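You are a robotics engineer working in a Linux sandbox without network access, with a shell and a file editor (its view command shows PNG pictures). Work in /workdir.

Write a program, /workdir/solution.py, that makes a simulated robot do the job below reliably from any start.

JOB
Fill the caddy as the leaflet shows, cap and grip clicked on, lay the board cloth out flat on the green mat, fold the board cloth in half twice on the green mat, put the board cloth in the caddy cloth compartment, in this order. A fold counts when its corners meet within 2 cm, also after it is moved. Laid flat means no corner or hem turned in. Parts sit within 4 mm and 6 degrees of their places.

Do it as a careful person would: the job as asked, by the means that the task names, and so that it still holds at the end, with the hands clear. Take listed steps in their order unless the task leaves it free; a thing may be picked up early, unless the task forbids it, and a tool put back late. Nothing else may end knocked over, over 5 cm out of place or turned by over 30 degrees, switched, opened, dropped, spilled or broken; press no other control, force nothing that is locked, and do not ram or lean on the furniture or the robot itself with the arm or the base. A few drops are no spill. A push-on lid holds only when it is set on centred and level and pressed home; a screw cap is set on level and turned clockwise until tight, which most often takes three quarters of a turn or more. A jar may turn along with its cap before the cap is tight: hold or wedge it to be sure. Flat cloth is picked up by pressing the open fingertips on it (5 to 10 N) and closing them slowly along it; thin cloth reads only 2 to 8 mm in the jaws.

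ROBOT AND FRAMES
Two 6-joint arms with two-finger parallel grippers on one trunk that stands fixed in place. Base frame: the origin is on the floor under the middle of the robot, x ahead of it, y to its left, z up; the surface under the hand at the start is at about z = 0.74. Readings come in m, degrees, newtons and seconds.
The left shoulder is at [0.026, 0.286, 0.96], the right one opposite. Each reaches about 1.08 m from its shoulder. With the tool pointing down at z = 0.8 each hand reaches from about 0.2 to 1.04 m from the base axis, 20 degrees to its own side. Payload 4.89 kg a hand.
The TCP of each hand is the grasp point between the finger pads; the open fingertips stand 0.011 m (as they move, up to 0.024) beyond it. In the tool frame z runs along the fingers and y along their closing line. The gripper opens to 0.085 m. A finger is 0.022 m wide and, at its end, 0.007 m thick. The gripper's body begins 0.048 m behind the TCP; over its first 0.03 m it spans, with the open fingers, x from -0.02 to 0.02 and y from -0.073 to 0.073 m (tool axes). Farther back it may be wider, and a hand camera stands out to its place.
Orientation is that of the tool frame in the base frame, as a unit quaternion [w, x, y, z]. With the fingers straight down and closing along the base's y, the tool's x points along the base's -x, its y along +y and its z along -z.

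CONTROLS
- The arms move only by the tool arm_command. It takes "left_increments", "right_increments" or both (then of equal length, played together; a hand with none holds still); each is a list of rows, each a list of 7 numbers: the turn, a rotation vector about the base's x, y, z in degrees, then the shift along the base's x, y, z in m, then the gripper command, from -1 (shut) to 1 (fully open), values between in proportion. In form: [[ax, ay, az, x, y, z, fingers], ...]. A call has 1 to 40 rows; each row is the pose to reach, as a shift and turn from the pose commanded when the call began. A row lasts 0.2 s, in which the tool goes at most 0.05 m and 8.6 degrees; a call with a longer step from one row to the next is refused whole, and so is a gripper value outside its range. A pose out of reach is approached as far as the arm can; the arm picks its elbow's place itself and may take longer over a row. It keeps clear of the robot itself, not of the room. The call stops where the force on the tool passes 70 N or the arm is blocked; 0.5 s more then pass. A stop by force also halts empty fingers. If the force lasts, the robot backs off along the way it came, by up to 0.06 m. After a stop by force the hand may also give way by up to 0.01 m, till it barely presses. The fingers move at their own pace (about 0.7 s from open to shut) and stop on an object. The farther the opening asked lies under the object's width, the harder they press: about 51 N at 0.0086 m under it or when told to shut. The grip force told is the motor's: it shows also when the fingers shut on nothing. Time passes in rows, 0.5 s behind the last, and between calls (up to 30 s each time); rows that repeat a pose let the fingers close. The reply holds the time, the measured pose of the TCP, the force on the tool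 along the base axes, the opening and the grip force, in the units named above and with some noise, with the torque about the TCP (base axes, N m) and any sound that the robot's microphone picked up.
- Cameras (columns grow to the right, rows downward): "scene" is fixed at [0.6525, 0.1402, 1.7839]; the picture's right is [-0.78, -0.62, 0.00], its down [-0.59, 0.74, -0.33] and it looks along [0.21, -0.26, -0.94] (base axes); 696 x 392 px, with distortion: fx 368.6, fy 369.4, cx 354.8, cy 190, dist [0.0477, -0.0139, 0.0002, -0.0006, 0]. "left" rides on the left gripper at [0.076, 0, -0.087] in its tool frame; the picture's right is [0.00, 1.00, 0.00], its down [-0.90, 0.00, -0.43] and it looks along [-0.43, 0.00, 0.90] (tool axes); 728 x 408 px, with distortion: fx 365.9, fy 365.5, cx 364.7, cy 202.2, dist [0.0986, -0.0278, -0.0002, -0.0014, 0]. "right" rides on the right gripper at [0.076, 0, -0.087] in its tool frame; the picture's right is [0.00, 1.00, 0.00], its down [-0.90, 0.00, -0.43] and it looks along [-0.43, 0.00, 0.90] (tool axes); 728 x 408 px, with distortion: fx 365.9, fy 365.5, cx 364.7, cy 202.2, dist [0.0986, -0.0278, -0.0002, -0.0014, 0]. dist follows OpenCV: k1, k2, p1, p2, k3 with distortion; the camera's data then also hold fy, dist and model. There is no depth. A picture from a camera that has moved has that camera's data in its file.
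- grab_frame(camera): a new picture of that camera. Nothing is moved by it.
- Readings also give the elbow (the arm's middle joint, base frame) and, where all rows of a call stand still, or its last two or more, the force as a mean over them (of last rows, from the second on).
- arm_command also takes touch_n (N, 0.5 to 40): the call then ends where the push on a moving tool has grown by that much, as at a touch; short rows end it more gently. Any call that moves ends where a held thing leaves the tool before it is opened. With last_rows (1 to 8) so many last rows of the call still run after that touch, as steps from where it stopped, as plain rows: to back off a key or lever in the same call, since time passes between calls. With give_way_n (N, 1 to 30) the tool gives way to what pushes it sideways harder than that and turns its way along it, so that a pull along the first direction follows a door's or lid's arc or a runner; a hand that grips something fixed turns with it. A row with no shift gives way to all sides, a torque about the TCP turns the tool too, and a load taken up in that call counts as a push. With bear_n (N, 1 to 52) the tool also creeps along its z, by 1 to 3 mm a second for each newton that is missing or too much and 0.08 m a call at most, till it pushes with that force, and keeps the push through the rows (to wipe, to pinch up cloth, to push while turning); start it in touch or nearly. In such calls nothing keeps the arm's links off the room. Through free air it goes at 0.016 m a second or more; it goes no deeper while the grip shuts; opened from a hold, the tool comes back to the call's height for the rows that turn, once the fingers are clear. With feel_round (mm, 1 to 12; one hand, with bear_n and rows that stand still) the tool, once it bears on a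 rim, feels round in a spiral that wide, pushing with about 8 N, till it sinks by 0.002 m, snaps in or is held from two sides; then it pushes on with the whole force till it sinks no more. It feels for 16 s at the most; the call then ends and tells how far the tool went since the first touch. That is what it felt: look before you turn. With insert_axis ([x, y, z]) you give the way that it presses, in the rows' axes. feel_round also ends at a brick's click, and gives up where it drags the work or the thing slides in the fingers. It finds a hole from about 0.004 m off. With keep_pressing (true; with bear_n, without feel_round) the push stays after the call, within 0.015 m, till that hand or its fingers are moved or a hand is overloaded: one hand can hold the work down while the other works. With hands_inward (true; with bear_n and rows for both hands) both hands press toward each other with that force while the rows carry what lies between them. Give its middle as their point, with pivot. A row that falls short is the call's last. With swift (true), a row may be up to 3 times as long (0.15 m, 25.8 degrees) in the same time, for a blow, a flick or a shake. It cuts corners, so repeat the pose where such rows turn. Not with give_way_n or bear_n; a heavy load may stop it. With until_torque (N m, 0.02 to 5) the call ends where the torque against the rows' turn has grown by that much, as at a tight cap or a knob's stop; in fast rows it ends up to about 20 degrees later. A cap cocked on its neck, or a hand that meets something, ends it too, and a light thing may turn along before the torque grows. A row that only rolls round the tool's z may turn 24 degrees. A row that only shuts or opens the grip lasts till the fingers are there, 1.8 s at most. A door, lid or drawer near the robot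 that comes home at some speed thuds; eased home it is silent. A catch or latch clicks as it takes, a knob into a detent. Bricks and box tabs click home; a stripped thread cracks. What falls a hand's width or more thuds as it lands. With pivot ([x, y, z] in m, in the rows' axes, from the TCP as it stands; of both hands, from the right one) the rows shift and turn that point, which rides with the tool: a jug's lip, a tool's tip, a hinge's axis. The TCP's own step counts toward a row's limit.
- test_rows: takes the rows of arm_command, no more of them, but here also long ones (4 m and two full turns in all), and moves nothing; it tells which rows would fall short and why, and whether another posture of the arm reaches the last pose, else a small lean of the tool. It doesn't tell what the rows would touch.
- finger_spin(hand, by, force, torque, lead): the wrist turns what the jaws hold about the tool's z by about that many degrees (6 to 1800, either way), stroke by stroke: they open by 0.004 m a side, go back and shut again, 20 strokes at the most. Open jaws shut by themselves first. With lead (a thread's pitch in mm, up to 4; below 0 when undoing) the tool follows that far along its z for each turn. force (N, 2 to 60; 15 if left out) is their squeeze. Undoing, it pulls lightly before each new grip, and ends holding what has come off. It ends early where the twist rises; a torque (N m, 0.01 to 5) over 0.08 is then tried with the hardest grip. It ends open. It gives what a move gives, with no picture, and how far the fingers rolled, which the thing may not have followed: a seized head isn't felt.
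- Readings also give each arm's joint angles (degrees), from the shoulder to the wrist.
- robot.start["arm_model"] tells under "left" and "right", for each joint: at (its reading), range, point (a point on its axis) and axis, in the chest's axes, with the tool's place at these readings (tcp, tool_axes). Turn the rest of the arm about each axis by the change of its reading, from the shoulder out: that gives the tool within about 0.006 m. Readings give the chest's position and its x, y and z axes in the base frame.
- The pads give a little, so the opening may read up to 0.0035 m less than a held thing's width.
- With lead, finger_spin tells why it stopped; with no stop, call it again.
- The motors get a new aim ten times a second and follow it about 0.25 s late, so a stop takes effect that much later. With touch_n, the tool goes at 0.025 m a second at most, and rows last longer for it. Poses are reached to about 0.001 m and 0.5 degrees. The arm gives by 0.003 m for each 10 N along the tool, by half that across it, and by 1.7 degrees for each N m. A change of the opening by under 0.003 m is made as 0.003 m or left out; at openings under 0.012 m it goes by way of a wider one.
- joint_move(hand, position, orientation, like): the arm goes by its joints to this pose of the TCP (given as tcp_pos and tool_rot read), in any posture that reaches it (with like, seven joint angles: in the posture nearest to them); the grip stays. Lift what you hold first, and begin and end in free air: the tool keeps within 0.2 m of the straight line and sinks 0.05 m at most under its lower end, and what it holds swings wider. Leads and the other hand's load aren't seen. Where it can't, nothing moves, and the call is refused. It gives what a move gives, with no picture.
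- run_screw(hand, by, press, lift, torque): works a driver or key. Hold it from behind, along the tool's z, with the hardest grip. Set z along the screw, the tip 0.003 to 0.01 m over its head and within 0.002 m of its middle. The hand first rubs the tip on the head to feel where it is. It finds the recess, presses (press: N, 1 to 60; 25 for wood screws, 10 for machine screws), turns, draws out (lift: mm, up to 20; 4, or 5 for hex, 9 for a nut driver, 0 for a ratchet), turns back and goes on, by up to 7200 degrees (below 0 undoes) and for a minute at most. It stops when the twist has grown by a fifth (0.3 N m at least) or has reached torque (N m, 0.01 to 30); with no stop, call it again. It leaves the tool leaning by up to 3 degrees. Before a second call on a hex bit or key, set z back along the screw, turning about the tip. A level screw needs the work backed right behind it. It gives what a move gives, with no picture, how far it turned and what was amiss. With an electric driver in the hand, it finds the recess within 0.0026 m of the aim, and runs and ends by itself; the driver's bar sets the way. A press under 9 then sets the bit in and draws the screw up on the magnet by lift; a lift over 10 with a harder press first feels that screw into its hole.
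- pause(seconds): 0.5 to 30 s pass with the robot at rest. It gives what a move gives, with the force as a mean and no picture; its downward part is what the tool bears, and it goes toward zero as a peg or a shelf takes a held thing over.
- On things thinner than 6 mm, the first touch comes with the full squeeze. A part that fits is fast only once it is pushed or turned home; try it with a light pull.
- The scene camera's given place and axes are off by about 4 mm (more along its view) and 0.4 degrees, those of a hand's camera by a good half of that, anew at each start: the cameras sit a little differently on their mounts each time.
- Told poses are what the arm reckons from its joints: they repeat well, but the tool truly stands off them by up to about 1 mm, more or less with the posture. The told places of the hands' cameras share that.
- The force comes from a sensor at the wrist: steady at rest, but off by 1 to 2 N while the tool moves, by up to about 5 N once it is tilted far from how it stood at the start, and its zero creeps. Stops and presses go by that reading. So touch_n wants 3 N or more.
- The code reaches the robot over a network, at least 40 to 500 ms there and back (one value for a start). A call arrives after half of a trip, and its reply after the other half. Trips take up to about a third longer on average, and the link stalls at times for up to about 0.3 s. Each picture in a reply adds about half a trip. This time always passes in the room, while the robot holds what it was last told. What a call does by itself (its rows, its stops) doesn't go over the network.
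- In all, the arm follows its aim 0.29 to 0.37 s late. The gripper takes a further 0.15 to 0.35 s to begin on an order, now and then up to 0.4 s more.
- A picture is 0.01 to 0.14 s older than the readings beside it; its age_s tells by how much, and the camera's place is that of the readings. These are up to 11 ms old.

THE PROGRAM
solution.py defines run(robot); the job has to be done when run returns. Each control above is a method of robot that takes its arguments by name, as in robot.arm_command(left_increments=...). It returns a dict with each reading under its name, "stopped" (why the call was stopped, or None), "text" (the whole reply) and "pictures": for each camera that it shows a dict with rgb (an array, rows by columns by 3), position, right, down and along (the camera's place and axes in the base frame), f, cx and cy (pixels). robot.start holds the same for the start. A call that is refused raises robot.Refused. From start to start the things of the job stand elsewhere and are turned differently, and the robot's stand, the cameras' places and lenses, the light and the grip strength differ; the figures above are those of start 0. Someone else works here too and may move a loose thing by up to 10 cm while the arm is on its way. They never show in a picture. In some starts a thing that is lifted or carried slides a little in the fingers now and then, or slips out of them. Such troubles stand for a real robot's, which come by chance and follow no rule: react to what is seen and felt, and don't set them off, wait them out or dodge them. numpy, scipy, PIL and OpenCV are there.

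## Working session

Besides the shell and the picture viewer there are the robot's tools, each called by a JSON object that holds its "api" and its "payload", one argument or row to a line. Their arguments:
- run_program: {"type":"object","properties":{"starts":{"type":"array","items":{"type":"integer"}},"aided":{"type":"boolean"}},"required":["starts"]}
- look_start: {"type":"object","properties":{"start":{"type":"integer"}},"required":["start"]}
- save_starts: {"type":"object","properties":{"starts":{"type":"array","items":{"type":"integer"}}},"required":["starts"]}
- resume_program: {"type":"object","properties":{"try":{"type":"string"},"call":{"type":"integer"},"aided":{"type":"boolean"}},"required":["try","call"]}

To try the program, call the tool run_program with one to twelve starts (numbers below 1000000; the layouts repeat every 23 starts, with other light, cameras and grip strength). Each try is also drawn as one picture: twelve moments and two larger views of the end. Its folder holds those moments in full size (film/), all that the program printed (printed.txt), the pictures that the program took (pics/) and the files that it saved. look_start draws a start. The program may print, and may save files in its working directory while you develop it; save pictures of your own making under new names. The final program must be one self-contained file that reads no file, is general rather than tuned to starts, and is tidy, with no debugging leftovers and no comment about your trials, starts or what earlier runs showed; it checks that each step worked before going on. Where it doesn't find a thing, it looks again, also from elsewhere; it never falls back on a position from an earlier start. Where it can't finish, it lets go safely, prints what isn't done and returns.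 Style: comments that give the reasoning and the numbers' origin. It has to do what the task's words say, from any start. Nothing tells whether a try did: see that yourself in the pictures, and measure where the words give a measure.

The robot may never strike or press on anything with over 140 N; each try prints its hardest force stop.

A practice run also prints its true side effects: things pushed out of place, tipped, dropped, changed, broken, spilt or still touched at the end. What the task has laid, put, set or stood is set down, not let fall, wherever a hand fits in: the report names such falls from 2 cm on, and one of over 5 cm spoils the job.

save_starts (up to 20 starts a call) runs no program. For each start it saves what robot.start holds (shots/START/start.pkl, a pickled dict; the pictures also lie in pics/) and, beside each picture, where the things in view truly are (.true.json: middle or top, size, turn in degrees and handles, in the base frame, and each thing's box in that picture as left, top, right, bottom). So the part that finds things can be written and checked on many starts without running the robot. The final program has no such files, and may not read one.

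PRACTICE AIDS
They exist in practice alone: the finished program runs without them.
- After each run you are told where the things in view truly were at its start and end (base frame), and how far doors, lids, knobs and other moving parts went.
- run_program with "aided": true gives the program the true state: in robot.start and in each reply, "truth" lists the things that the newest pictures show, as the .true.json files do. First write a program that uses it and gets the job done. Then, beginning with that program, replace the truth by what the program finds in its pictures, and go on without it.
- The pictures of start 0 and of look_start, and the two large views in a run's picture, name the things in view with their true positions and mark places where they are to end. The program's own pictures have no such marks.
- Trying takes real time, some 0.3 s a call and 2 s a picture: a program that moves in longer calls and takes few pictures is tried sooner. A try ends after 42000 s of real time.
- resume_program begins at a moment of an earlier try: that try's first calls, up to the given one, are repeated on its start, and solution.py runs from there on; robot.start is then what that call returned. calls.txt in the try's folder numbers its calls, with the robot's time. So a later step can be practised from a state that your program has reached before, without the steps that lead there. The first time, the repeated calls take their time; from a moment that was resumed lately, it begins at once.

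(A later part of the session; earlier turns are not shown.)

```bash
cd /workdir; wc -l src/*; cat src/a_base.py src/z_dbg.py src/g_run.py; cat dev/b.sh
```

```text
   293 src/a_base.py
   154 src/b_things.py
   277 src/c_eyes.py
   241 src/c_see.py
   529 src/d_kit.py
   140 src/e_shape.py
   654 src/f_cloth.py
    19 src/g_run.py
    11 src/t_all.py
    13 src/t_cloth.py
     7 src/t_drag.py
    19 src/t_draw.py
    23 src/t_drop.py
    15 src/t_f.py
     8 src/t_kit.py
    20 src/t_lab.py
    38 src/t_lib.py
    11 src/t_res.py
    24 src/t_survey.py
    46 src/t_truth.py
    16 src/t_x.py
    18 src/z_dbg.py
  2576 total
"""Fill the board-care caddy, then spread, fold and stow the board cloth.

Lengths are in metres, angles in degrees, forces in newtons, all in the base frame.
A pose is a pair (position, rotation matrix).
"""
import re
from collections import namedtuple
from copy import copy
from itertools import permutations, product

import cv2
import numpy as np
from scipy.optimize import linear_sum_assignment
from scipy.spatial.transform import Rotation
np.set_printoptions(precision=4, suppress=True, linewidth=170)  #DBG

LEFT, RIGHT = HANDS = ('left', 'right')
SIDE = {LEFT: -1, RIGHT: 1}
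TABLE = 0.74
UP, DOWN = np.array([0., 0., 1.]), [0, 0, -1]


class Trouble(Exception):
    """A step that did not work, even after it was tried again."""


# ---------------------------------------------------------------- geometry

def unit(v):
    v = np.asarray(v, float)
    return v / np.maximum(np.linalg.norm(v, axis=-1, keepdims=True), 1e-12)


def norm(v):
    return np.linalg.norm(v, axis=-1)


def turn(vector):
    return Rotation.from_rotvec(vector, degrees=True).as_matrix()


def turn_of(R):
    return Rotation.from_matrix(R).as_rotvec(degrees=True)


def rx(angle):
    return turn(np.multiply.outer(angle, [1., 0., 0.]))


def ry(angle):
    return turn(np.multiply.outer(angle, [0., 1., 0.]))


def rz(angle):
    return turn(np.multiply.outer(angle, UP))


def at(xy, z):
    return np.array([xy[0], xy[1], z], float)


def bearing(v):
    return np.degrees(np.arctan2(v[1], v[0]))


def heading(angle):
    return np.array([np.cos(np.radians(angle)), np.sin(np.radians(angle))])


def wrap(angle, period=360):
    return (angle + period / 2) % period - period / 2


def grid(*axes):
    """Every combination of the given values, one to a row."""
    return np.stack(np.meshgrid(*axes, indexing='ij'), -1).reshape(-1, len(axes)).astype(float)


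def between(a, b, share):
    """The pose that lies this share of the way from one to the other."""
    return a[0] + share * (b[0] - a[0]), turn(share * turn_of(b[1] @ a[1].T)) @ a[1]


def tool(spin=0., lean=0., roll=0.):
    """Fingers down, leaning toward the bearing `spin`, with the camera on the side behind."""
    return rz(spin) @ ry(-np.asarray(lean)) @ rx(roll) @ np.diag([-1., 1., -1.])


# ---------------------------------------------------------------- the arms' shape

# From robot.start["arm_model"]: the first joints stand here, upper arm and forearm span 0.817,
# the wrist is set off by 0.134 and 0.1, and the TCP lies 0.242 beyond it.
BASE = {LEFT: np.array([0.06, 0.42, 0.96]), RIGHT: np.array([0.06, -0.42, 0.96])}
MAX_STRETCH, MAX_ROLL = 0.806, 172
CAMERA, SIGHT = np.array([0.076, 0., -0.087]), unit([-0.43, 0., 0.90])
OPEN = 0.085


def wrist(hand, p, z):
    """The wrist's centre, the normal of the arm's plane and the middle wrist joint's axis."""
    centre = p - 0.242 * z
    d = centre - BASE[hand]
    offset = np.arcsin(np.minimum(0.134 / np.hypot(d[..., 0], d[..., 1]), 1))
    swing = np.arctan2(d[..., 1], d[..., 0]) - SIDE[hand] * offset
    normal = np.stack([-np.sin(swing), np.cos(swing), 0 * swing], -1)
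    return centre, normal, unit(np.cross(z, normal))


def posture(hand, p, R):
    """How far the arm is stretched, and how far its last joint is rolled."""
    z, x = R[..., 2], R[..., 0]
    centre, normal, axis = wrist(hand, p, z)
    stretch = norm(centre - 0.1 * axis - SIDE[hand] * 0.134 * normal - BASE[hand])
    return stretch, np.degrees(np.arctan2((np.cross(axis, x) * z).sum(-1), -(axis * x).sum(-1)))


def in_reach(hand, p, R):
    stretch, roll = posture(hand, p, R)
    return (stretch < MAX_STRETCH) & (abs(roll) < MAX_ROLL)


def rolled(hand, p, z, roll):
    """The orientation that has its fingers along z and the last joint at that roll."""
    x = turn(-z * roll) @ -wrist(hand, p, z)[2]
    return np.stack([x, np.cross(z, x), z], -1)


def tip(gap):
    """How far the fingertips stand beyond the TCP: they swing on 57 mm links, 11 to 24.5 mm."""
    return -0.0323 + np.sqrt(0.057 ** 2 - (gap / 2 - 0.005) ** 2)


def clearance(hand, p, R, gap, balls):
    """For each pose, the least room between the hand or forearm and the balls (x, y, z, radius)."""
    if not len(balls):
        return np.ones(len(p))
    X = balls[:, :3].astype(np.float32)
    q = ((X - p[:, None]) @ R).astype(np.float32)
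    q[..., 1] = abs(q[..., 1])

    def box(low, high):
        return norm(np.maximum(np.maximum(np.float32(low) - q, q - np.float32(high)), 0))

    def link(a, b):
        d, e = X - a[:, None], (b - a)[:, None]
        share = np.clip((d * e).sum(-1) / (e * e).sum(-1), 0, 1)
        return norm(d - share[..., None] * e) - 0.045

    centre, normal, axis = wrist(hand, p, R[..., 2])
    bend = centre - 0.1 * axis
    forearm = bend - SIDE[hand] * 0.134 * normal
    barrel = np.hypot(np.maximum(norm(q[..., :2]) - 0.039, 0),
                      np.maximum(abs(q[..., 2] + 0.18) - 0.105, 0))
    room = np.min([box([-0.011, gap / 2, -0.03], [0.011, gap / 2 + 0.012, tip(gap)]),  # fingers
                   box([-0.02, 0, -0.08], [0.02, gap / 2 + 0.03, -0.03]),              # knuckles
                   box([0.03, 0, -0.125], [0.10, 0.022, -0.07]),                       # camera
                   box([-0.056, 0, -0.128], [0, 0.018, -0.084]),                       # plug box
                   barrel, link(centre + 0.02 * axis, bend), link(bend, forearm),
                   link(forearm, forearm + 0.2 * unit(BASE[hand] - forearm))], 0)
    return (room - balls[:, 3]).min(1)


def lowest(p, R, gap):
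    """The height of the hand's lowest point."""
    corners = np.vstack([grid([-0.011, 0.011], [-gap / 2 - 0.007, gap / 2 + 0.007], [tip(gap)]),
                         grid([-0.02, 0.02], [-gap / 2 - 0.03, gap / 2 + 0.03], [-0.03]),
                         grid([-0.056, 0.10], [-0.022, 0.022], [-0.075]),
                         grid([-0.04, 0.04], [-0.04, 0.04], [-0.08, -0.28])])
    return p[..., 2] + (R[..., 2, :] @ corners.T).min(-1)


# ---------------------------------------------------------------- moving

class Arms:
    """Moves to poses in the base frame, on top of the robot's rows of increments."""

    def __init__(self, robot):
        self.robot, self.last = robot, robot.start
        self.gap = {hand: OPEN for hand in HANDS}   # the openings asked for
        self.heard = ''
        self.rest = {}      # the rows that a stop has left over

    def pos(self, hand):
        return np.array(self.last[hand + '_tcp_pos'])

    def rot(self, hand):
        return Rotation.from_quat(np.roll(self.last[hand + '_tool_rot'], -1)).as_matrix()

    def pose(self, hand):
        return self.pos(hand), self.rot(hand)

    def opening(self, hand):
        return self.last[hand + '_finger_gap']

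    def force(self, hand):
        return np.array(self.last.get(hand + '_mean force', self.last[hand + '_force']))

    def torque(self, hand):
        return np.array(self.last[hand + '_wrist_torque'])

    def send(self, paths, gaps=None, **options):
        """Play one pose to a row for each hand. True if every row was reached."""
        gaps, done = gaps or {}, 0
        count = len(next(iter(paths.values())))
        finished = True
        while done < count and finished:
            rows = {}
            for hand, path in paths.items():
                p0, R0 = self.pose(hand)
                rows[hand] = []
                for k in range(done, min(done + 40, count)):
                    swing = turn_of(path[k][1] @ R0.T)
                    if norm(swing) > 165:   # a rotation vector would jump at half a turn
                        break
                    gap = gaps[hand][k] if hand in gaps else self.gap[hand]
                    rows[hand].append([*map(float, swing), *map(float, path[k][0] - p0),
                                       float(np.clip(2 * gap / OPEN - 1, -1, 1))])
            size = min(map(len, rows.values()))
            self.last = self.robot.arm_command(
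                **{hand + '_increments': rows[hand][:size] for hand in rows}, **options)
            stop = re.search(r'row (\d+)', self.last['stopped'] or '')
            done += int(stop[1]) - 1 if stop else size
            self.heard += ''.join(line for line in self.last['text'].splitlines() if 'heard' in line)
            finished = not self.last['stopped'] and 'out of reach' not in self.last['text']
            self.tell(options)  #DBG
        self.gap.update({hand: gaps[hand][-1] for hand in gaps})
        self.rest = {hand: path[done:] for hand, path in paths.items()}
        return finished

    def tell(self, options):  #DBG
        for l in self.last['text'].split('\n'):  #DBG
            if 'force on the tool changed' in l or ('touch_n' in options and 'touch' in l and 'sound' not in l): continue  #DBG
            if any(w in l for w in ('reach', 'sound', 'heard', 'stopped', 'click', 'went', 'left the', 'meet')): dbg('   !', self.last['time'], l[:230])  #DBG

    def go(self, ways, step=0.045, hold=0, ease=False, **options):
        """Move each hand through its poses in straight lines, `step` to a row.

        The last joint's roll is blended, so that it never winds past its end. `hold` rows of
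        standing still follow. An orientation of None keeps the one before.
        """
        ways = {hand: [way] if isinstance(way, tuple) else way for hand, way in ways.items()}
        paths = {hand: [] for hand in ways}
        now = {hand: self.pose(hand) for hand in ways}
        for leg in zip(*ways.values()):
            goal = {hand: (np.array(p, float), now[hand][1] if R is None else R)
                    for hand, (p, R) in zip(ways, leg)}
            rolls = {hand: (posture(hand, *now[hand])[1], posture(hand, *goal[hand])[1])
                     for hand in ways}
            count = 1
            for hand in ways:
                length = norm(goal[hand][0] - now[hand][0])
                swing = np.degrees(np.arccos(min(1, now[hand][1][:, 2] @ goal[hand][1][:, 2])))
                # A row may turn by 8.6 degrees; the arm's own swing adds to the roll.
                count = max(count, length / step,
                            (abs(rolls[hand][1] - rolls[hand][0]) + swing) / 7.5 + 15 * length)
            count = int(np.ceil(count * (1.5 if ease else 1)))
            before = now
            for t in np.arange(1, count + 1) / count:
                t, row = t * t * (3 - 2 * t) if ease else t, {}
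                for hand in ways:
                    (p0, R0), (p1, R1), (roll0, roll1) = now[hand], goal[hand], rolls[hand]
                    p, z = p0 + t * (p1 - p0), unit(R0[:, 2] + t * (R1[:, 2] - R0[:, 2]))
                    row[hand] = p, rolled(hand, p, z, roll0 + t * (roll1 - roll0))
                # With the wrist nearly straight, the hand can turn faster still.
                parts = 1 + max(norm(turn_of(row[hand][1] @ before[hand][1].T)) for hand in ways) // 8.2
                for hand in ways:
                    paths[hand] += [between(before[hand], row[hand], k / parts) for k in np.arange(parts) + 1]
                before = row
            now = goal
        return self.send({hand: path + path[-1:] * hold for hand, path in paths.items()}, **options)

    def move(self, hand, *poses, **options):
        return self.go({hand: list(poses)}, **options)

    def travel(self, hand, *poses):
        """Move through free air, and come to rest."""
        if not self.move(hand, *poses, hold=1) and self.last['stopped']:
            raise Trouble(f'the {hand} hand was stopped on its way')

    def shift(self, hand, by, **options):
        return self.move(hand, (self.pos(hand) + by, None), **options)

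    def grip(self, gaps, rows=1, hold=0, **options):
        """Bring the jaws to these openings, evenly over so many rows."""
        steps = {hand: [*np.linspace(self.gap[hand], gap, rows + 1)[1:], *[gap] * hold]
                 for hand, gap in gaps.items()}
        return self.send({hand: [self.pose(hand)] * (rows + hold) for hand in gaps}, steps, **options)

    def picture(self, camera):
        reply = self.robot.grab_frame(camera=camera)
        self.truth = reply.get('truth')  #DBG
        keep(self, reply['pictures'][camera], camera)  #DBG
        return reply['pictures'][camera]
import pickle, os  #DBG
_LOG = []  #DBG
_N = [0]  #DBG
def dbg(*a, loud=False):  #DBG
    line = ' '.join(('%.4f' % x if isinstance(x, float) else str(x)) for x in a)  #DBG
    open('log.txt', 'a').write(line + '\n')  #DBG
    if loud: print(line)  #DBG
def keep(arms, pic, camera):  #DBG
    _N[0] += 1; name = 'v%03d_%s' % (_N[0], camera)  #DBG
    cv2.imwrite(name + '.png', pic['rgb'][:, :, ::-1])  #DBG
    pickle.dump(dict({k: v for k, v in pic.items() if k != 'rgb'}, truth=arms.truth, camera=camera, state={k: v for k, v in arms.last.items() if k.startswith(('left', 'right', 'time'))}), open(name + '.pkl', 'wb'))  #DBG
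    dbg('  pic', name, arms.last['time'])  #DBG
LOOP, CAP = True, 1500  #DBG
_RNG = np.random.default_rng(int.from_bytes(os.urandom(4), 'little'))  #DBG
def pick(name, *values):  #DBG
    v = values[_RNG.integers(len(values))]; dbg('PICK', name, v); return v  #DBG
LAB, LEANS = False, (40,)  #DBG
INSIDE, TILTS, LAYS = (0.026, 0.032), (4, 10), 'TB'  #DBG
# ---------------------------------------------------------------- the job

def run(robot):
    arms = Arms(robot)
    eyes = Eyes(arms)
    kit = Kit(arms, eyes)
    cloth = Cloth(arms, eyes, kit)
    steps = [('filling the caddy', kit, [eyes.survey, kit.fill]),
             ('spreading, folding and stowing the cloth', cloth, [kit.park_caddy, cloth.put_away])]
    for name, worker, actions in steps:
        try:
            for action in actions:
                action()
            dbg('DONE', name, '%.0f' % arms.last['time'], loud=True)  #DBG
            pickle.dump(dict(things=[(k, t.name, t.p, t.R, [(c.name, c.p, c.R, c.sunk) for c in t.contents]) for k, t in eyes.things.items()], mounts=eyes.mounts, mat=eyes.mat.p, fixed=eyes.fixed), open('eyes.pkl', 'wb'))  #DBG
        except (Trouble, robot.Refused) as trouble:
            print(f'Not done: {name}, because {trouble}.')
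            break
    arms.go(PARK)
#!/bin/bash
/workdir/dev/build.sh a_base.py z_dbg.py b_things.py c_see.py c_eyes.py d_kit.py e_shape.py f_cloth.py "$@"
```

```bash
cd /workdir; cat src/d_kit.py
```

```text
# ---------------------------------------------------------------- filling the caddy

CLEAR_Z = TABLE + 0.155   # the pens, tallest on the table, reach up 0.14
UNDER = {'grip': 'pad', 'cap': 'bottle'}    # what clicks onto what
AMPLE = 0.012             # room beyond this is not worth a more awkward pose


def choose(hand, P, R, cost, gap, balls, load=None, between=np.empty((0, 4))):
    """The best of these hand poses, and a straight way from it up above everything.

    `load` is a held Thing in the tool's frame, `between` the balls of what is to come between
    the jaws. Returns (index, way up, room) or None.
    """
    index = np.flatnonzero(in_reach(hand, P, R) & (lowest(P, R, gap) > TABLE + 0.0015))
    if not len(index):
        return None
    balls = balls[norm(balls[:, :2] - P[:, :2].mean(0)) < 0.3]
    index = index[np.argsort(cost[index])][:4000]
    room = np.concatenate([clearance(hand, P[part], R[part], gap, balls)
                           for part in np.array_split(index, len(index) // 400 + 1)])

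    def price(k, room):
        return cost[k] + 8000 * np.maximum(AMPLE - room, 0)

    best = None
    slants = grid([0, -0.015, -0.035, -0.06, -0.1], [0, -0.03, 0.03, -0.08, 0.08])
    shares = np.linspace(0.12, 1, 8)
    for j in np.argsort(price(index, room))[:40]:
        k = index[j]
        if best and price(k, room[j]) >= best[0]:
            break
        carried = np.empty((0, 4))
        if load is not None:
            carried = load.out_of(P[k], R[k]).balls()
        bottom = min([lowest(P[k], R[k], gap), *(carried[:, 2] - carried[:, 3])])
        for slant in slants:
            way = at(slant, max(CLEAR_Z - bottom, 0.03))
            path, same = P[k] + shares[:, None] * way, np.repeat(R[k][None], len(shares), 0)
            if not in_reach(hand, path, same).all():
                continue
            free = min(room[j], clearance(hand, path, same, gap, balls).min(),
                       clearance(hand, path, same, gap, between).min() * 2)
            if load is not None:
                free = min(free, *(0.006 + room_between(carried + [*(share * way), 0], balls)
                                   for share in shares[1:]))
            total = price(k, free) + 60 * norm(slant)
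            if best is None or total < best[0]:
                best = (total, k, way, free)
    return best[1:] if best else None


def clamped(part):
    """A part, in the tool's frame, once the closing jaws have brought it round and centred it."""
    closing, axis = np.array([0., 1., 0.]), part.R[:, 2]
    side = part.R[:, 1] * part.R[1, 1] if part.shape.length else closing - axis * axis[1]
    part = part.out_of(np.zeros(3), Rotation.align_vectors([closing], [unit(side)])[0].as_matrix())
    return part.posed(part.p - part.middle[1] * closing, part.R)


class Slipped(Exception):
    """The part is no longer in the jaws."""


class Kit:
    """Puts the parts into the caddy with the right hand."""

    def __init__(self, arms, eyes):
        self.arms, self.eyes = arms, eyes
        self.things = eyes.things

    def travel(self, pose, gap):
        """Go to a pose above everything, from another such pose."""
        self.arms.gap[RIGHT] = gap
        self.arms.travel(RIGHT, pose)

    def carry(self, *poses, **options):
        """Move with the load, and make sure that it is still there."""
        arms, load = self.arms, self.eyes.load
        done = arms.move(RIGHT, *poses, **options)
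        self.things[load.name] = load.out_of(*arms.pose(RIGHT))
        # The jaws are asked to go 7 mm under its width, and only get there without it.
        if arms.opening(RIGHT) < load.shape.width - 0.005 or 'left the tool' in arms.last['text']:
            raise Slipped
        return done

    def rise(self):
        """Open a little, and go straight up until the hand is above everything."""
        arms = self.arms
        self.eyes.load = None
        arms.grip({RIGHT: min(arms.gap[RIGHT] + 0.017, OPEN)}, hold=1)
        p, R = arms.pose(RIGHT)
        found = choose(RIGHT, p[None], R[None], np.zeros(1), arms.gap[RIGHT], self.eyes.fixed)
        arms.move(RIGHT, (p + (found[1] if found else [-0.05, 0, 0.15]), R), step=0.03)

    # ---- taking

    def grasps(self, part):
        """Hand poses that take a part, their costs, the opening, and which hold it squarely."""
        shape = part.shape
        if shape.length:
            spin, lean, roll, flip, off = grid(
                np.arange(-30, 31, 6), np.arange(-54, 55, 3), [0, -8, 8], [0, 180], [0, 0.02, -0.02, 0.035, -0.035]).T
            cost, square = abs(spin) + 0.3 * abs(lean), spin == 0
        elif part.upright:
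            spin, lean, roll, flip, off = grid(
                np.arange(-180, 180, 5), np.arange(0, 61, 3), [0, -8, 8, -16, 16], [0, 180], [0]).T
            cost, square = 0.3 * lean, True
        else:
            # What has fallen over is best taken aslant from its top, so that the hand can stand it up.
            spin, lean, roll, flip, off = grid(
                np.arange(-180, 180, 6), np.arange(12, 151, 6), np.arange(-32, 33, 8), [0, 180],
                [0, -0.25 * shape.height, -0.5 * shape.height] if shape.grip_z else [0]).T
            cost, square = 0.3 * abs(lean - 42), (lean <= 60) & bool(shape.grip_z)
        gap = shape.width + (0.014 if part.upright and not shape.length else 0.022)
        square = square & (roll == 0) & (off == 0)
        R = tool(spin, lean, roll) @ rz(flip)
        # The pads' middle, 5 mm beyond the TCP, goes on the part's axis.
        P = -0.005 * R[:, :, 2] * [1, 1, 0]
        if shape.grip_z:
            P[:, 2] = shape.grip_z + off
        elif part.lying:
            P[:, 2] = shape.height / 2 - 0.015 * R[:, 2, 2]
        else:
            # Low parts are held by their upper part, so that the fingers clear their seat.
            slope = tip(shape.width) * R[:, 2, 2] - 0.011 * abs(R[:, 2, 0])
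            P[:, 2] = np.where(square & (abs(lean) < 25), 0.0065, 0.003) - slope + gap / 2 * abs(R[:, 2, 1])
            P[:, 0] += off
        P, R = part.place(P), part.R @ R
        fine = R[:, 2, 2] < -0.45
        if not part.upright:
            # The fingers are drawn back till they clear the table; their tips still have to pass its axis.
            floor = max(part.place(shape.outline)[:, 2].min(), TABLE)
            low = np.minimum(lowest(P, R, shape.width), lowest(P, R, gap))
            back = np.maximum(floor + 0.002 - low, 0) / np.maximum(-R[:, 2, 2], 0.1)
            P, fine = P - back[:, None] * R[:, :, 2], fine & (back < tip(shape.width) - 0.006)
            cost = cost + 100 * abs(R[:, 2, 1])
        cost = cost + abs(roll) + 300 * abs(off) + 15 * ~square + 0.02 * abs(posture(RIGHT, P, R)[1])
        return P[fine], R[fine], cost[fine], gap, square[fine]

    def plan_take(self, part):
        """The hand's pose and opening, its way up, the room it has, and if it holds squarely."""
        P, R, cost, gap, square = self.grasps(part)
        if part.name in PENS:
            cost = cost + 30 * (R[:, 2, 2] < -0.97)   # a lean of 14 degrees reaches every hole
        balls = self.eyes.obstacles(part.name)
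        found = choose(RIGHT, P, R, cost, gap, balls, between=part.balls())
        if found is None:
            return None
        k = found[0]
        found = choose(RIGHT, P[[k]], R[[k]], cost[[k]], gap, balls, part.into(P[k], R[k]), part.balls()) or found
        return P[k], R[k], gap, found[1], found[2], square[k]

    def approach(self, name):
        """Bring the open hand to just above a part, looking twice that it is still there."""
        arms, eyes = self.arms, self.eyes
        for _ in range(5):
            part = self.things[name]
            plan = self.plan_take(part)
            if plan is None or plan[4] < 0.001:
                raise Trouble(f'there is no room to take the {name}')
            p, R, gap, way, room, square = plan
            dbg('take', name, part.p, 'lean %.0f' % np.degrees(np.arccos(-R[2, 2])), 'roll %.0f' % posture(RIGHT, p, R)[1], way, room, square)  #DBG
            self.travel((p + way, R), gap)
            grasp = (p - part.middle, R)
            for share in (0.3, None):
                seen = eyes.check(name, eyes.snap(RIGHT))
                now = self.things[name]
                if not seen or norm(now.p - part.p) > 0.006:
                    break
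                swing = rz(wrap(now.yaw - part.yaw) if part.shape.length else 0)
                p, R = now.middle + swing @ grasp[0], swing @ grasp[1]
                if share is None:
                    return p, R, way, square
                arms.move(RIGHT, (p + share * way, R), step=0.035, hold=1)
            dbg('MOVED', name, seen, loud=True)  #DBG
            arms.move(RIGHT, (p + way, R))
            if not seen:
                eyes.find(name)
        raise Trouble(f'the {name} does not keep still')

    def take(self, name):
        """Grip a part and lift it clear. True if it sits squarely in the jaws."""
        arms = self.arms
        p, R, way, square = self.approach(name)
        part = self.things[name]
        arms.move(RIGHT, (p + 0.02 * unit(way), R), step=0.03)
        arms.move(RIGHT, (p, R), touch_n=6)
        dbg('  at', arms.pos(RIGHT) - p, arms.force(RIGHT))  #DBG
        if norm(arms.pos(RIGHT) - p) > 0.004:
            raise Slipped   # a finger has landed on something
        arms.grip({RIGHT: part.shape.width - 0.007}, rows=2, hold=2)
        dbg('  held', arms.opening(RIGHT), arms.last['right_grasp_force'], arms.force(RIGHT), arms.pos(RIGHT) - p)  #DBG
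        p, R = arms.pose(RIGHT)
        self.eyes.load = clamped(Thing(name, part.p, part.R).into(p, R))
        if abs(arms.opening(RIGHT) - part.shape.width + 0.001) > 0.004:
            raise Slipped
        first = 0.032 if part.sunk > 0.02 else 0.004    # straight up out of a hole
        self.carry((p + first * UP, R), (p + way, R), step=0.03)
        return square

    def check_load(self, picture):
        """Allow for a part that has slid down in the jaws."""
        pose = self.arms.pose(RIGHT)
        held = self.eyes.load.out_of(*pose)
        now = max((fit(held.moved(np.array([0, 0, -slid, 0, 0, 0])), [picture], IN_HAND)
                   for slid in (0, 0.004, 0.009)), key=lambda thing: round(thing.match, 1))
        dbg('  load', held.name, 'match %.2f views %.2f' % (now.match, now.views), ((now.p - held.p) * 1000).round(1))  #DBG
        self.eyes.audit(held.name, held, 'inhand')  #DBG
        if now.match >= FOUND and abs(now.p[2] - held.p[2]) > 0.003:
            self.eyes.load = now.into(*pose)

    # ---- putting

    def plan_put(self, goal, skip=()):
        """The hand pose that holds the load at its goal, and the way down to it."""
        load = self.eyes.load
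        turns = np.array([0., 180.]) if load.shape.length else np.arange(0., 360., 5)
        R = goal.R @ rz(turns) @ load.R.T
        P = goal.p - R @ load.p
        cost = 0.05 * abs(posture(RIGHT, P, R)[1] - posture(RIGHT, *self.arms.pose(RIGHT))[1]) + 100 * abs(R[:, 2, 1])
        gap = load.shape.width + 0.01
        P[:, 2] += np.maximum(TABLE + 0.002 - lowest(P, R, gap), 0).clip(max=0.004)
        found = choose(RIGHT, P, R, cost, gap, self.eyes.obstacles(load.name, *skip), load)
        if found is None or found[2] < 0.002 or R[found[0], 2, 2] > -0.3:
            return None
        return P[found[0]], R[found[0]], found[1]

    def let_go(self, way):
        arms = self.arms
        arms.grip({RIGHT: self.eyes.load.shape.width + 0.01}, hold=1)
        self.eyes.load = None
        p = arms.pos(RIGHT)
        arms.move(RIGHT, (p + 0.015 * UP, None), (p + way, None), step=0.03, hold=1)

    def free_spot(self, name):
        spots = grid(np.arange(0.66, 0.87, 0.02), self.eyes.mat.p[1] - np.arange(0.2, 0.8, 0.02), [TABLE])
        balls = self.eyes.obstacles(name)
        free = (norm(spots[:, None, :2] - balls[:, :2]) - balls[:, 3]).min(1)
        caddy = self.things['caddy']
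        free[(abs((spots - caddy.p) @ caddy.R)[:, :2] < CADDY_HALF).all(1)] = 0
        free[self.eyes.on_mat(spots, 0.07)] = 0
        return spots[np.argmax(np.minimum(free, 0.13) - 0.05 * norm(spots - [0.78, -0.4, TABLE]))]

    def set_down(self):
        """Put the held part on a free spot nearby, to take it again more squarely.

        If the hand cannot stand it up, it lays it down with its top toward the robot, or to one side.
        """
        load = self.eyes.load
        name, spot, half = load.name, self.free_spot(load.name), load.shape.height / 2
        goals = [Thing(name, spot, rz(load.out_of(*self.arms.pose(RIGHT)).yaw))]
        if not load.shape.length:
            goals += [Thing(name, spot + load.shape.width / 2 * UP - half * R[:, 2], R)
                      for R in rz([180, 135, -135, 90, -90]) @ ry(90)]
        for goal in goals:
            if plan := self.plan_put(goal):
                break
        else:
            raise Trouble(f'there is no room to set the {name} down')
        p, R, way = plan
        self.carry((p + way, R))
        self.carry((p + 0.03 * UP, R), step=0.035)
        self.carry((p - 0.01 * UP, R), touch_n=3)
        dbg('  set down', load.name, goal.p, goal.R[:, 2], self.arms.pos(RIGHT) - p)  #DBG
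        self.let_go(way)
        self.things[name] = goal

    def seat(self, name):
        """Where a part belongs, and how deep it sinks on its way there."""
        caddy = self.things['caddy']
        level = rz(caddy.yaw)
        if name in UNDER:
            under = next(thing for thing in caddy.carried() if thing.name == UNDER[name])
            height, depth = (0.0145, 0.009) if name == 'grip' else (0.091, 0.025)
            return Thing(name, under.p + height * UP, rz(under.yaw)), depth
        spot = (RECESS if name == 'pad' else BOTTLE_HOLE if name == 'bottle'
                else PEN_HOLES[self.eyes.dots.index(name)])
        depth = CADDY_TOP - spot[2]
        return Thing(name, caddy.place(at(spot, CADDY_TOP)) - depth * UP, level, sunk=depth + 0.002), depth

    def press(self):
        """Bear straight down, harder and harder, until a snap is heard; it may take 45 N."""
        arms = self.arms
        for force in (20, 36, 52):
            if not self.snapped():
                arms.send({RIGHT: [arms.pose(RIGHT)] * 6}, bear_n=force, insert_axis=DOWN)
                dbg('  press', force, arms.pos(RIGHT), arms.force(RIGHT), arms.opening(RIGHT))  #DBG

    def snapped(self):
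        """A part snaps as it goes home, and pops if it is pulled off again."""
        return self.arms.heard.rfind('snap') > self.arms.heard.rfind('pop')

    def press_on_top(self, name):
        """Press a part home with the shut fingertips, for want of a snap while it was held."""
        arms, part = self.arms, self.things[name]
        R = arms.rot(RIGHT)
        p = part.place([0, 0, part.shape.height]) - tip(0) * R[:, 2]
        self.travel((at(p, max(p[2] + 0.03, arms.pos(RIGHT)[2])), R), 0)
        arms.move(RIGHT, (p + 0.015 * UP, R))
        arms.move(RIGHT, (p - 0.006 * UP, R), touch_n=6)
        self.press()
        arms.travel(RIGHT, (at(p, CLEAR_Z + 0.03), R))
        arms.grip({RIGHT: OPEN})

    def hover(self):
        """Bring the held part over its seat, looking twice that the caddy is still there.

        Returns the hand's orientation and its way back up, or None if it cannot get there.
        """
        eyes, name = self.eyes, self.eyes.load.name
        skip = ('caddy', UNDER.get(name))
        for _ in range(4):
            plan = self.plan_put(self.seat(name)[0], skip)
            if plan is None:
                return None
            p, R, way = plan
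            dbg('put', name, p, 'roll %.0f' % posture(RIGHT, p, R)[1], way)  #DBG
            caddy = self.things['caddy']
            aside = -0.04 * caddy.R[:, 1] if eyes.load.shape.length else 0   # a box would hide the holes
            self.carry((p + way + aside, R), hold=1)
            picture = eyes.snap(RIGHT)
            self.check_load(picture)
            if not eyes.check('caddy', picture):
                eyes.find('caddy')
            elif norm(self.things['caddy'].p - caddy.p) < 0.006:
                # A second look from close by leaves the least of the camera's error.
                goal, depth = self.seat(name)
                above = min((R for R in self.turned_like(goal, R)), key=lambda Q: norm(turn_of(Q @ R.T)))
                p, R = goal.p - above @ eyes.load.p, above
                self.carry((p + way, R), (p + (depth + 0.025) * UP, R), step=0.03, hold=1)
                if eyes.check('caddy', eyes.snap(RIGHT)) and norm(self.seat(name)[0].p - goal.p) < 0.004:
                    return R, way
                self.carry((p + way, R))
                eyes.find('caddy')
            dbg('MOVED caddy', loud=True)  #DBG
        raise Trouble('the caddy does not keep still')

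    def insert(self):
        """Put the held part into its seat. False, with the part still held, if it has to be taken anew."""
        arms, name = self.arms, self.eyes.load.name
        over = self.hover()
        if over is None:
            return False
        (R, way), (goal, depth) = over, self.seat(name)
        p = goal.p - R @ self.eyes.load.p

        def high():
            return arms.pos(RIGHT)[2] - p[2]

        arms.heard = ''
        self.carry((p + (depth + 0.012) * UP, R), step=0.02)
        self.carry((p - 0.004 * UP, R), touch_n=4, hold=1)
        dbg('  touch', name, arms.pos(RIGHT) - p, arms.force(RIGHT))  #DBG
        if name == 'pad':
            if high() > 0.0035:
                self.tap_round(p, R, high())
        elif high() > min(depth - 0.004, 0.007):    # it stands on a rim
            for width in (3, 7):
                arms.send({RIGHT: [arms.pose(RIGHT)] * 3}, bear_n=8, feel_round=width, insert_axis=DOWN)
                dbg('  felt', name, width, arms.pos(RIGHT) - p, arms.force(RIGHT), arms.opening(RIGHT), loud=width > 3)  #DBG
                if high() < (0.0075 if name in UNDER else 0.014):   # the rest it sinks when let go
                    break
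            else:   # it has come askew in the jaws
                self.carry((arms.pos(RIGHT) + 0.02 * UP, R), (p + way, R), step=0.03)
                return False
        if name in UNDER:
            arms.grip({RIGHT: 0}, hold=1)   # the hardest grip, or the jaws slide down the part
            self.press()
            dbg('  CLICK', name, self.snapped(), arms.pos(RIGHT) - p, loud=not self.snapped())  #DBG
        else:
            arms.shift(RIGHT, arms.force(RIGHT) * 0.0003)   # the arm gives 0.3 mm a newton
        self.let_go(way)
        self.things[name] = goal
        return True

    def tap_round(self, p, R, high):
        """Try the pad a little to each side until it sinks; felt round, it would drag the caddy.

        The recess is 5 mm deep and leaves it 1 to 1.2 mm a side.
        """
        sides = grid([0, -1, 1], [0, -1, 1])[[1, 2, 3, 6, 4, 5, 7, 8]]
        for side in [*(0.0015 * sides), *(0.003 * sides[:4]), (0, 0)]:
            q = p + self.things['caddy'].R @ at(side, 0)
            self.carry((at(self.arms.pos(RIGHT), p[2] + high + 0.003), R), (q + (high + 0.003) * UP, R))
            self.carry((q - 0.004 * UP, R), touch_n=4, hold=1)
            dbg('  tap', side, self.arms.pos(RIGHT) - p, loud=True)  #DBG
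            if self.arms.pos(RIGHT)[2] - p[2] < high - 0.0025:
                break

    def turned_like(self, goal, R):
        """The hand's orientations near R that hold the load as its goal lies."""
        load = self.eyes.load
        return goal.R @ rz([0, 180]) @ load.R.T if load.shape.length else [R]

    def in_place(self, name):
        """Whether a part sits in its seat; from then on the caddy carries it."""
        part, goal, caddy = self.things[name], self.seat(name)[0], self.things['caddy']
        askew = abs(wrap(part.yaw - goal.yaw, 180)) if part.shape.length else 0
        # All but the pad are held to a millimetre by their holes, if they are in them at all.
        if norm(part.p - goal.p) > (0.003 if name == 'pad' else 0.007) or part.R[2, 2] < np.cos(np.radians(5)) or askew > 5:
            return False
        if name in UNDER and not self.snapped():
            dbg('NO SNAP', name, loud=True)  #DBG
            self.press_on_top(name)
            if not self.snapped():
                return False
        del self.things[name]
        caddy.contents = (*caddy.contents, goal.into(caddy.p, caddy.R))
        return True

    def fit(self, name):
        eyes = self.eyes
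        self.arms.heard = ''
        for _ in range(7):
            try:
                if not (self.take(name) and self.insert()):
                    self.set_down()
                    continue
                picture = eyes.snap(RIGHT)
                if eyes.check(name, picture, if_hidden=False) and eyes.check('caddy', picture) and self.in_place(name):
                    return
                dbg('NOT IN PLACE', name, loud=True)  #DBG
            except Slipped:
                dbg('SLIPPED', name, self.arms.last['time'], self.arms.pos(RIGHT), loud=True)  #DBG
                self.rise()
            eyes.find(name, also=[self.seat(name)[0]])
            dbg('   found', name, self.things[name].p, self.things[name].R[2, 2], loud=True)  #DBG
            if self.in_place(name):
                return
        raise Trouble(f'the {name} is not in its place')

    # ---- the caddy

    def slide_caddy(self, stops):
        """Hold the compartment's wall and slide the caddy through these (x, y, yaw)."""
        arms, eyes, caddy = self.arms, self.eyes, self.things['caddy']
        holds = [(caddy.place([x, y, 0.037]), spin) for x, y, spin in
                 [(-0.1025, -0.02, 90), (0.1025, -0.02, 90), (-0.1025, -0.09, 90), (0.1025, -0.09, 90),
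                  (0, -0.1535, 0)]]
        P = np.array([p for p, _ in holds for _ in range(14)])
        R = np.array([tool(caddy.yaw + spin + flip, lean) for _, spin in holds
                      for flip in (0, 180) for lean in (0, -10, 10, -20, 20, -30, 30)])
        cost = 100 * (1 + R[:, 2, 2]) + 30 * norm(P - caddy.p)
        poses, start = [], np.array([*caddy.p[:2], caddy.yaw])
        for stop in stops:
            stop = np.array([*stop[:2], start[2] + wrap(stop[2] - start[2])])
            count = int(max(norm(stop[:2] - start[:2]) / 0.02, abs(stop[2] - start[2]) / 6)) + 1
            poses += [start + (stop - start) * k / count for k in range(1, count + 1)]
            start = stop
        moved = [(at(s, caddy.p[2]) + (P - caddy.p) @ rz(s[2] - caddy.yaw).T, rz(s[2] - caddy.yaw) @ R)
                 for s in poses]
        rolls = np.array([posture(RIGHT, *pose)[1] for pose in [(P, R), *moved]])
        fine = np.all([in_reach(RIGHT, *pose) for pose in moved], 0) & (abs(np.diff(rolls, axis=0)).max(0) < 90)
        found = fine.any() and choose(RIGHT, P[fine], R[fine], cost[fine], 0.03, eyes.obstacles('caddy'))
        if not found:
            raise Trouble('there is no hold on the caddy')
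        k, way = np.flatnonzero(fine)[found[0]], found[1]
        self.travel((P[k] + way, R[k]), 0.03)
        arms.move(RIGHT, (P[k] + 0.03 * UP, R[k]), step=0.035)
        held = arms.move(RIGHT, (P[k], R[k]), touch_n=6)
        if held:
            arms.grip({RIGHT: 0}, rows=2, hold=2)
            dbg('wall', arms.opening(RIGHT), arms.force(RIGHT), arms.pos(RIGHT) - P[k])  #DBG
            # The wall is 5 mm thick, and pulls sideways only if it is not where it was seen.
            held = 0.002 < arms.opening(RIGHT) < 0.007
        if held:
            arms.send({RIGHT: [(p[k], r[k]) for p, r in moved + moved[-1:]]})
            dbg('slid', arms.force(RIGHT), arms.torque(RIGHT))  #DBG
            self.things['caddy'] = caddy.into(P[k], R[k]).out_of(*arms.pose(RIGHT))
        arms.grip({RIGHT: 0.03}, hold=1)
        p = arms.pos(RIGHT)
        arms.move(RIGHT, (p + 0.03 * UP, None), (p + [-0.02, 0, 0.155], None))
        self.see_caddy()

    def see_caddy(self):
        """Look at the block from the compartment's side, where the pens hide least of it."""
        caddy = self.things['caddy']
        self.arms.gap[RIGHT] = OPEN
        picture = self.eyes.look(RIGHT, caddy.place([0, 0.12, CADDY_TOP]), np.clip(wrap(caddy.yaw + 90), -90, 90), 0.3)
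        if not self.eyes.check('caddy', picture):
            self.eyes.find('caddy')

    def draw_caddy_near(self):
        """Slide the caddy, past the loose parts, until an upright hand reaches its block."""
        caddy = self.things['caddy']
        others = self.eyes.obstacles('caddy', *(thing.name for thing in caddy.contents))
        now = min(room_between(caddy.balls(), others), 0.012) - 0.002
        best = None
        for by in grid(np.arange(-0.16, 0.01, 0.02), np.arange(-0.1, 0.11, 0.02), [0]):
            far = [norm((caddy.place(spot) + by - BASE[RIGHT])[:2]) - limit for spot, limit in
                   [(RECESS, 0.87), (BOTTLE_HOLE, 0.87), (PEN_HOLES[0], 0.935), (PEN_HOLES[3], 0.935)]]
            cost = norm(by) + 10 * max(0, *far)
            # Its middle stays well on the table.
            if caddy.p[0] + by[0] > 0.7 and (best is None or cost < best[0]) and all(
                    room_between(caddy.balls() + [*(by * share), 0], others) > now
                    for share in (0.25, 0.5, 0.75, 1)):
                best = (cost, by)
        if best and norm(best[1]) > 0.005:
            self.slide_caddy([(*(caddy.p + best[1])[:2], caddy.yaw)])

    def fill(self):
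        self.draw_caddy_near()
        order = ['pad', 'grip', 'bottle', 'cap', *self.eyes.dots]
        while order:
            name = order[0]
            plan = self.plan_take(self.things[name])
            if plan is None or plan[4] < 0.004:
                # Pens that box a part in have to go first.
                name = min((pen for pen in order if pen in PENS), default=name,
                           key=lambda pen: norm(self.things[pen].p - self.things[name].p))
                dbg('boxed in', order[0], loud=True)  #DBG
            self.fit(name)
            order.remove(name)

    def park_caddy(self):
        """Slide the caddy off the mat and turn its compartment toward the robot."""
        y = self.eyes.mat.p[1]
        # Any farther right than -0.3, the left hand would not reach into the compartment.
        goal, free = (0.755, max(y - 0.4, -0.3), -90), (0.73, y - 0.365)     # there it can turn without touching
        for _ in range(5):
            caddy = self.things['caddy']
            off = wrap(goal[2] - caddy.yaw)
            if norm(caddy.p[:2] - goal[:2]) < 0.008 and abs(off) < 2.5:
                return
            yaw = caddy.yaw + np.clip(off, -100, 100)   # the wrist cannot follow a half turn
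            stops = [(free[0], caddy.p[1], caddy.yaw), (*free, caddy.yaw), (*free, yaw)] if abs(off) > 6 else [
                (goal[0], caddy.p[1], yaw)]
            self.slide_caddy(stops + [goal] * int(abs(off) <= 100))
        raise Trouble('the caddy is not off the mat')
```

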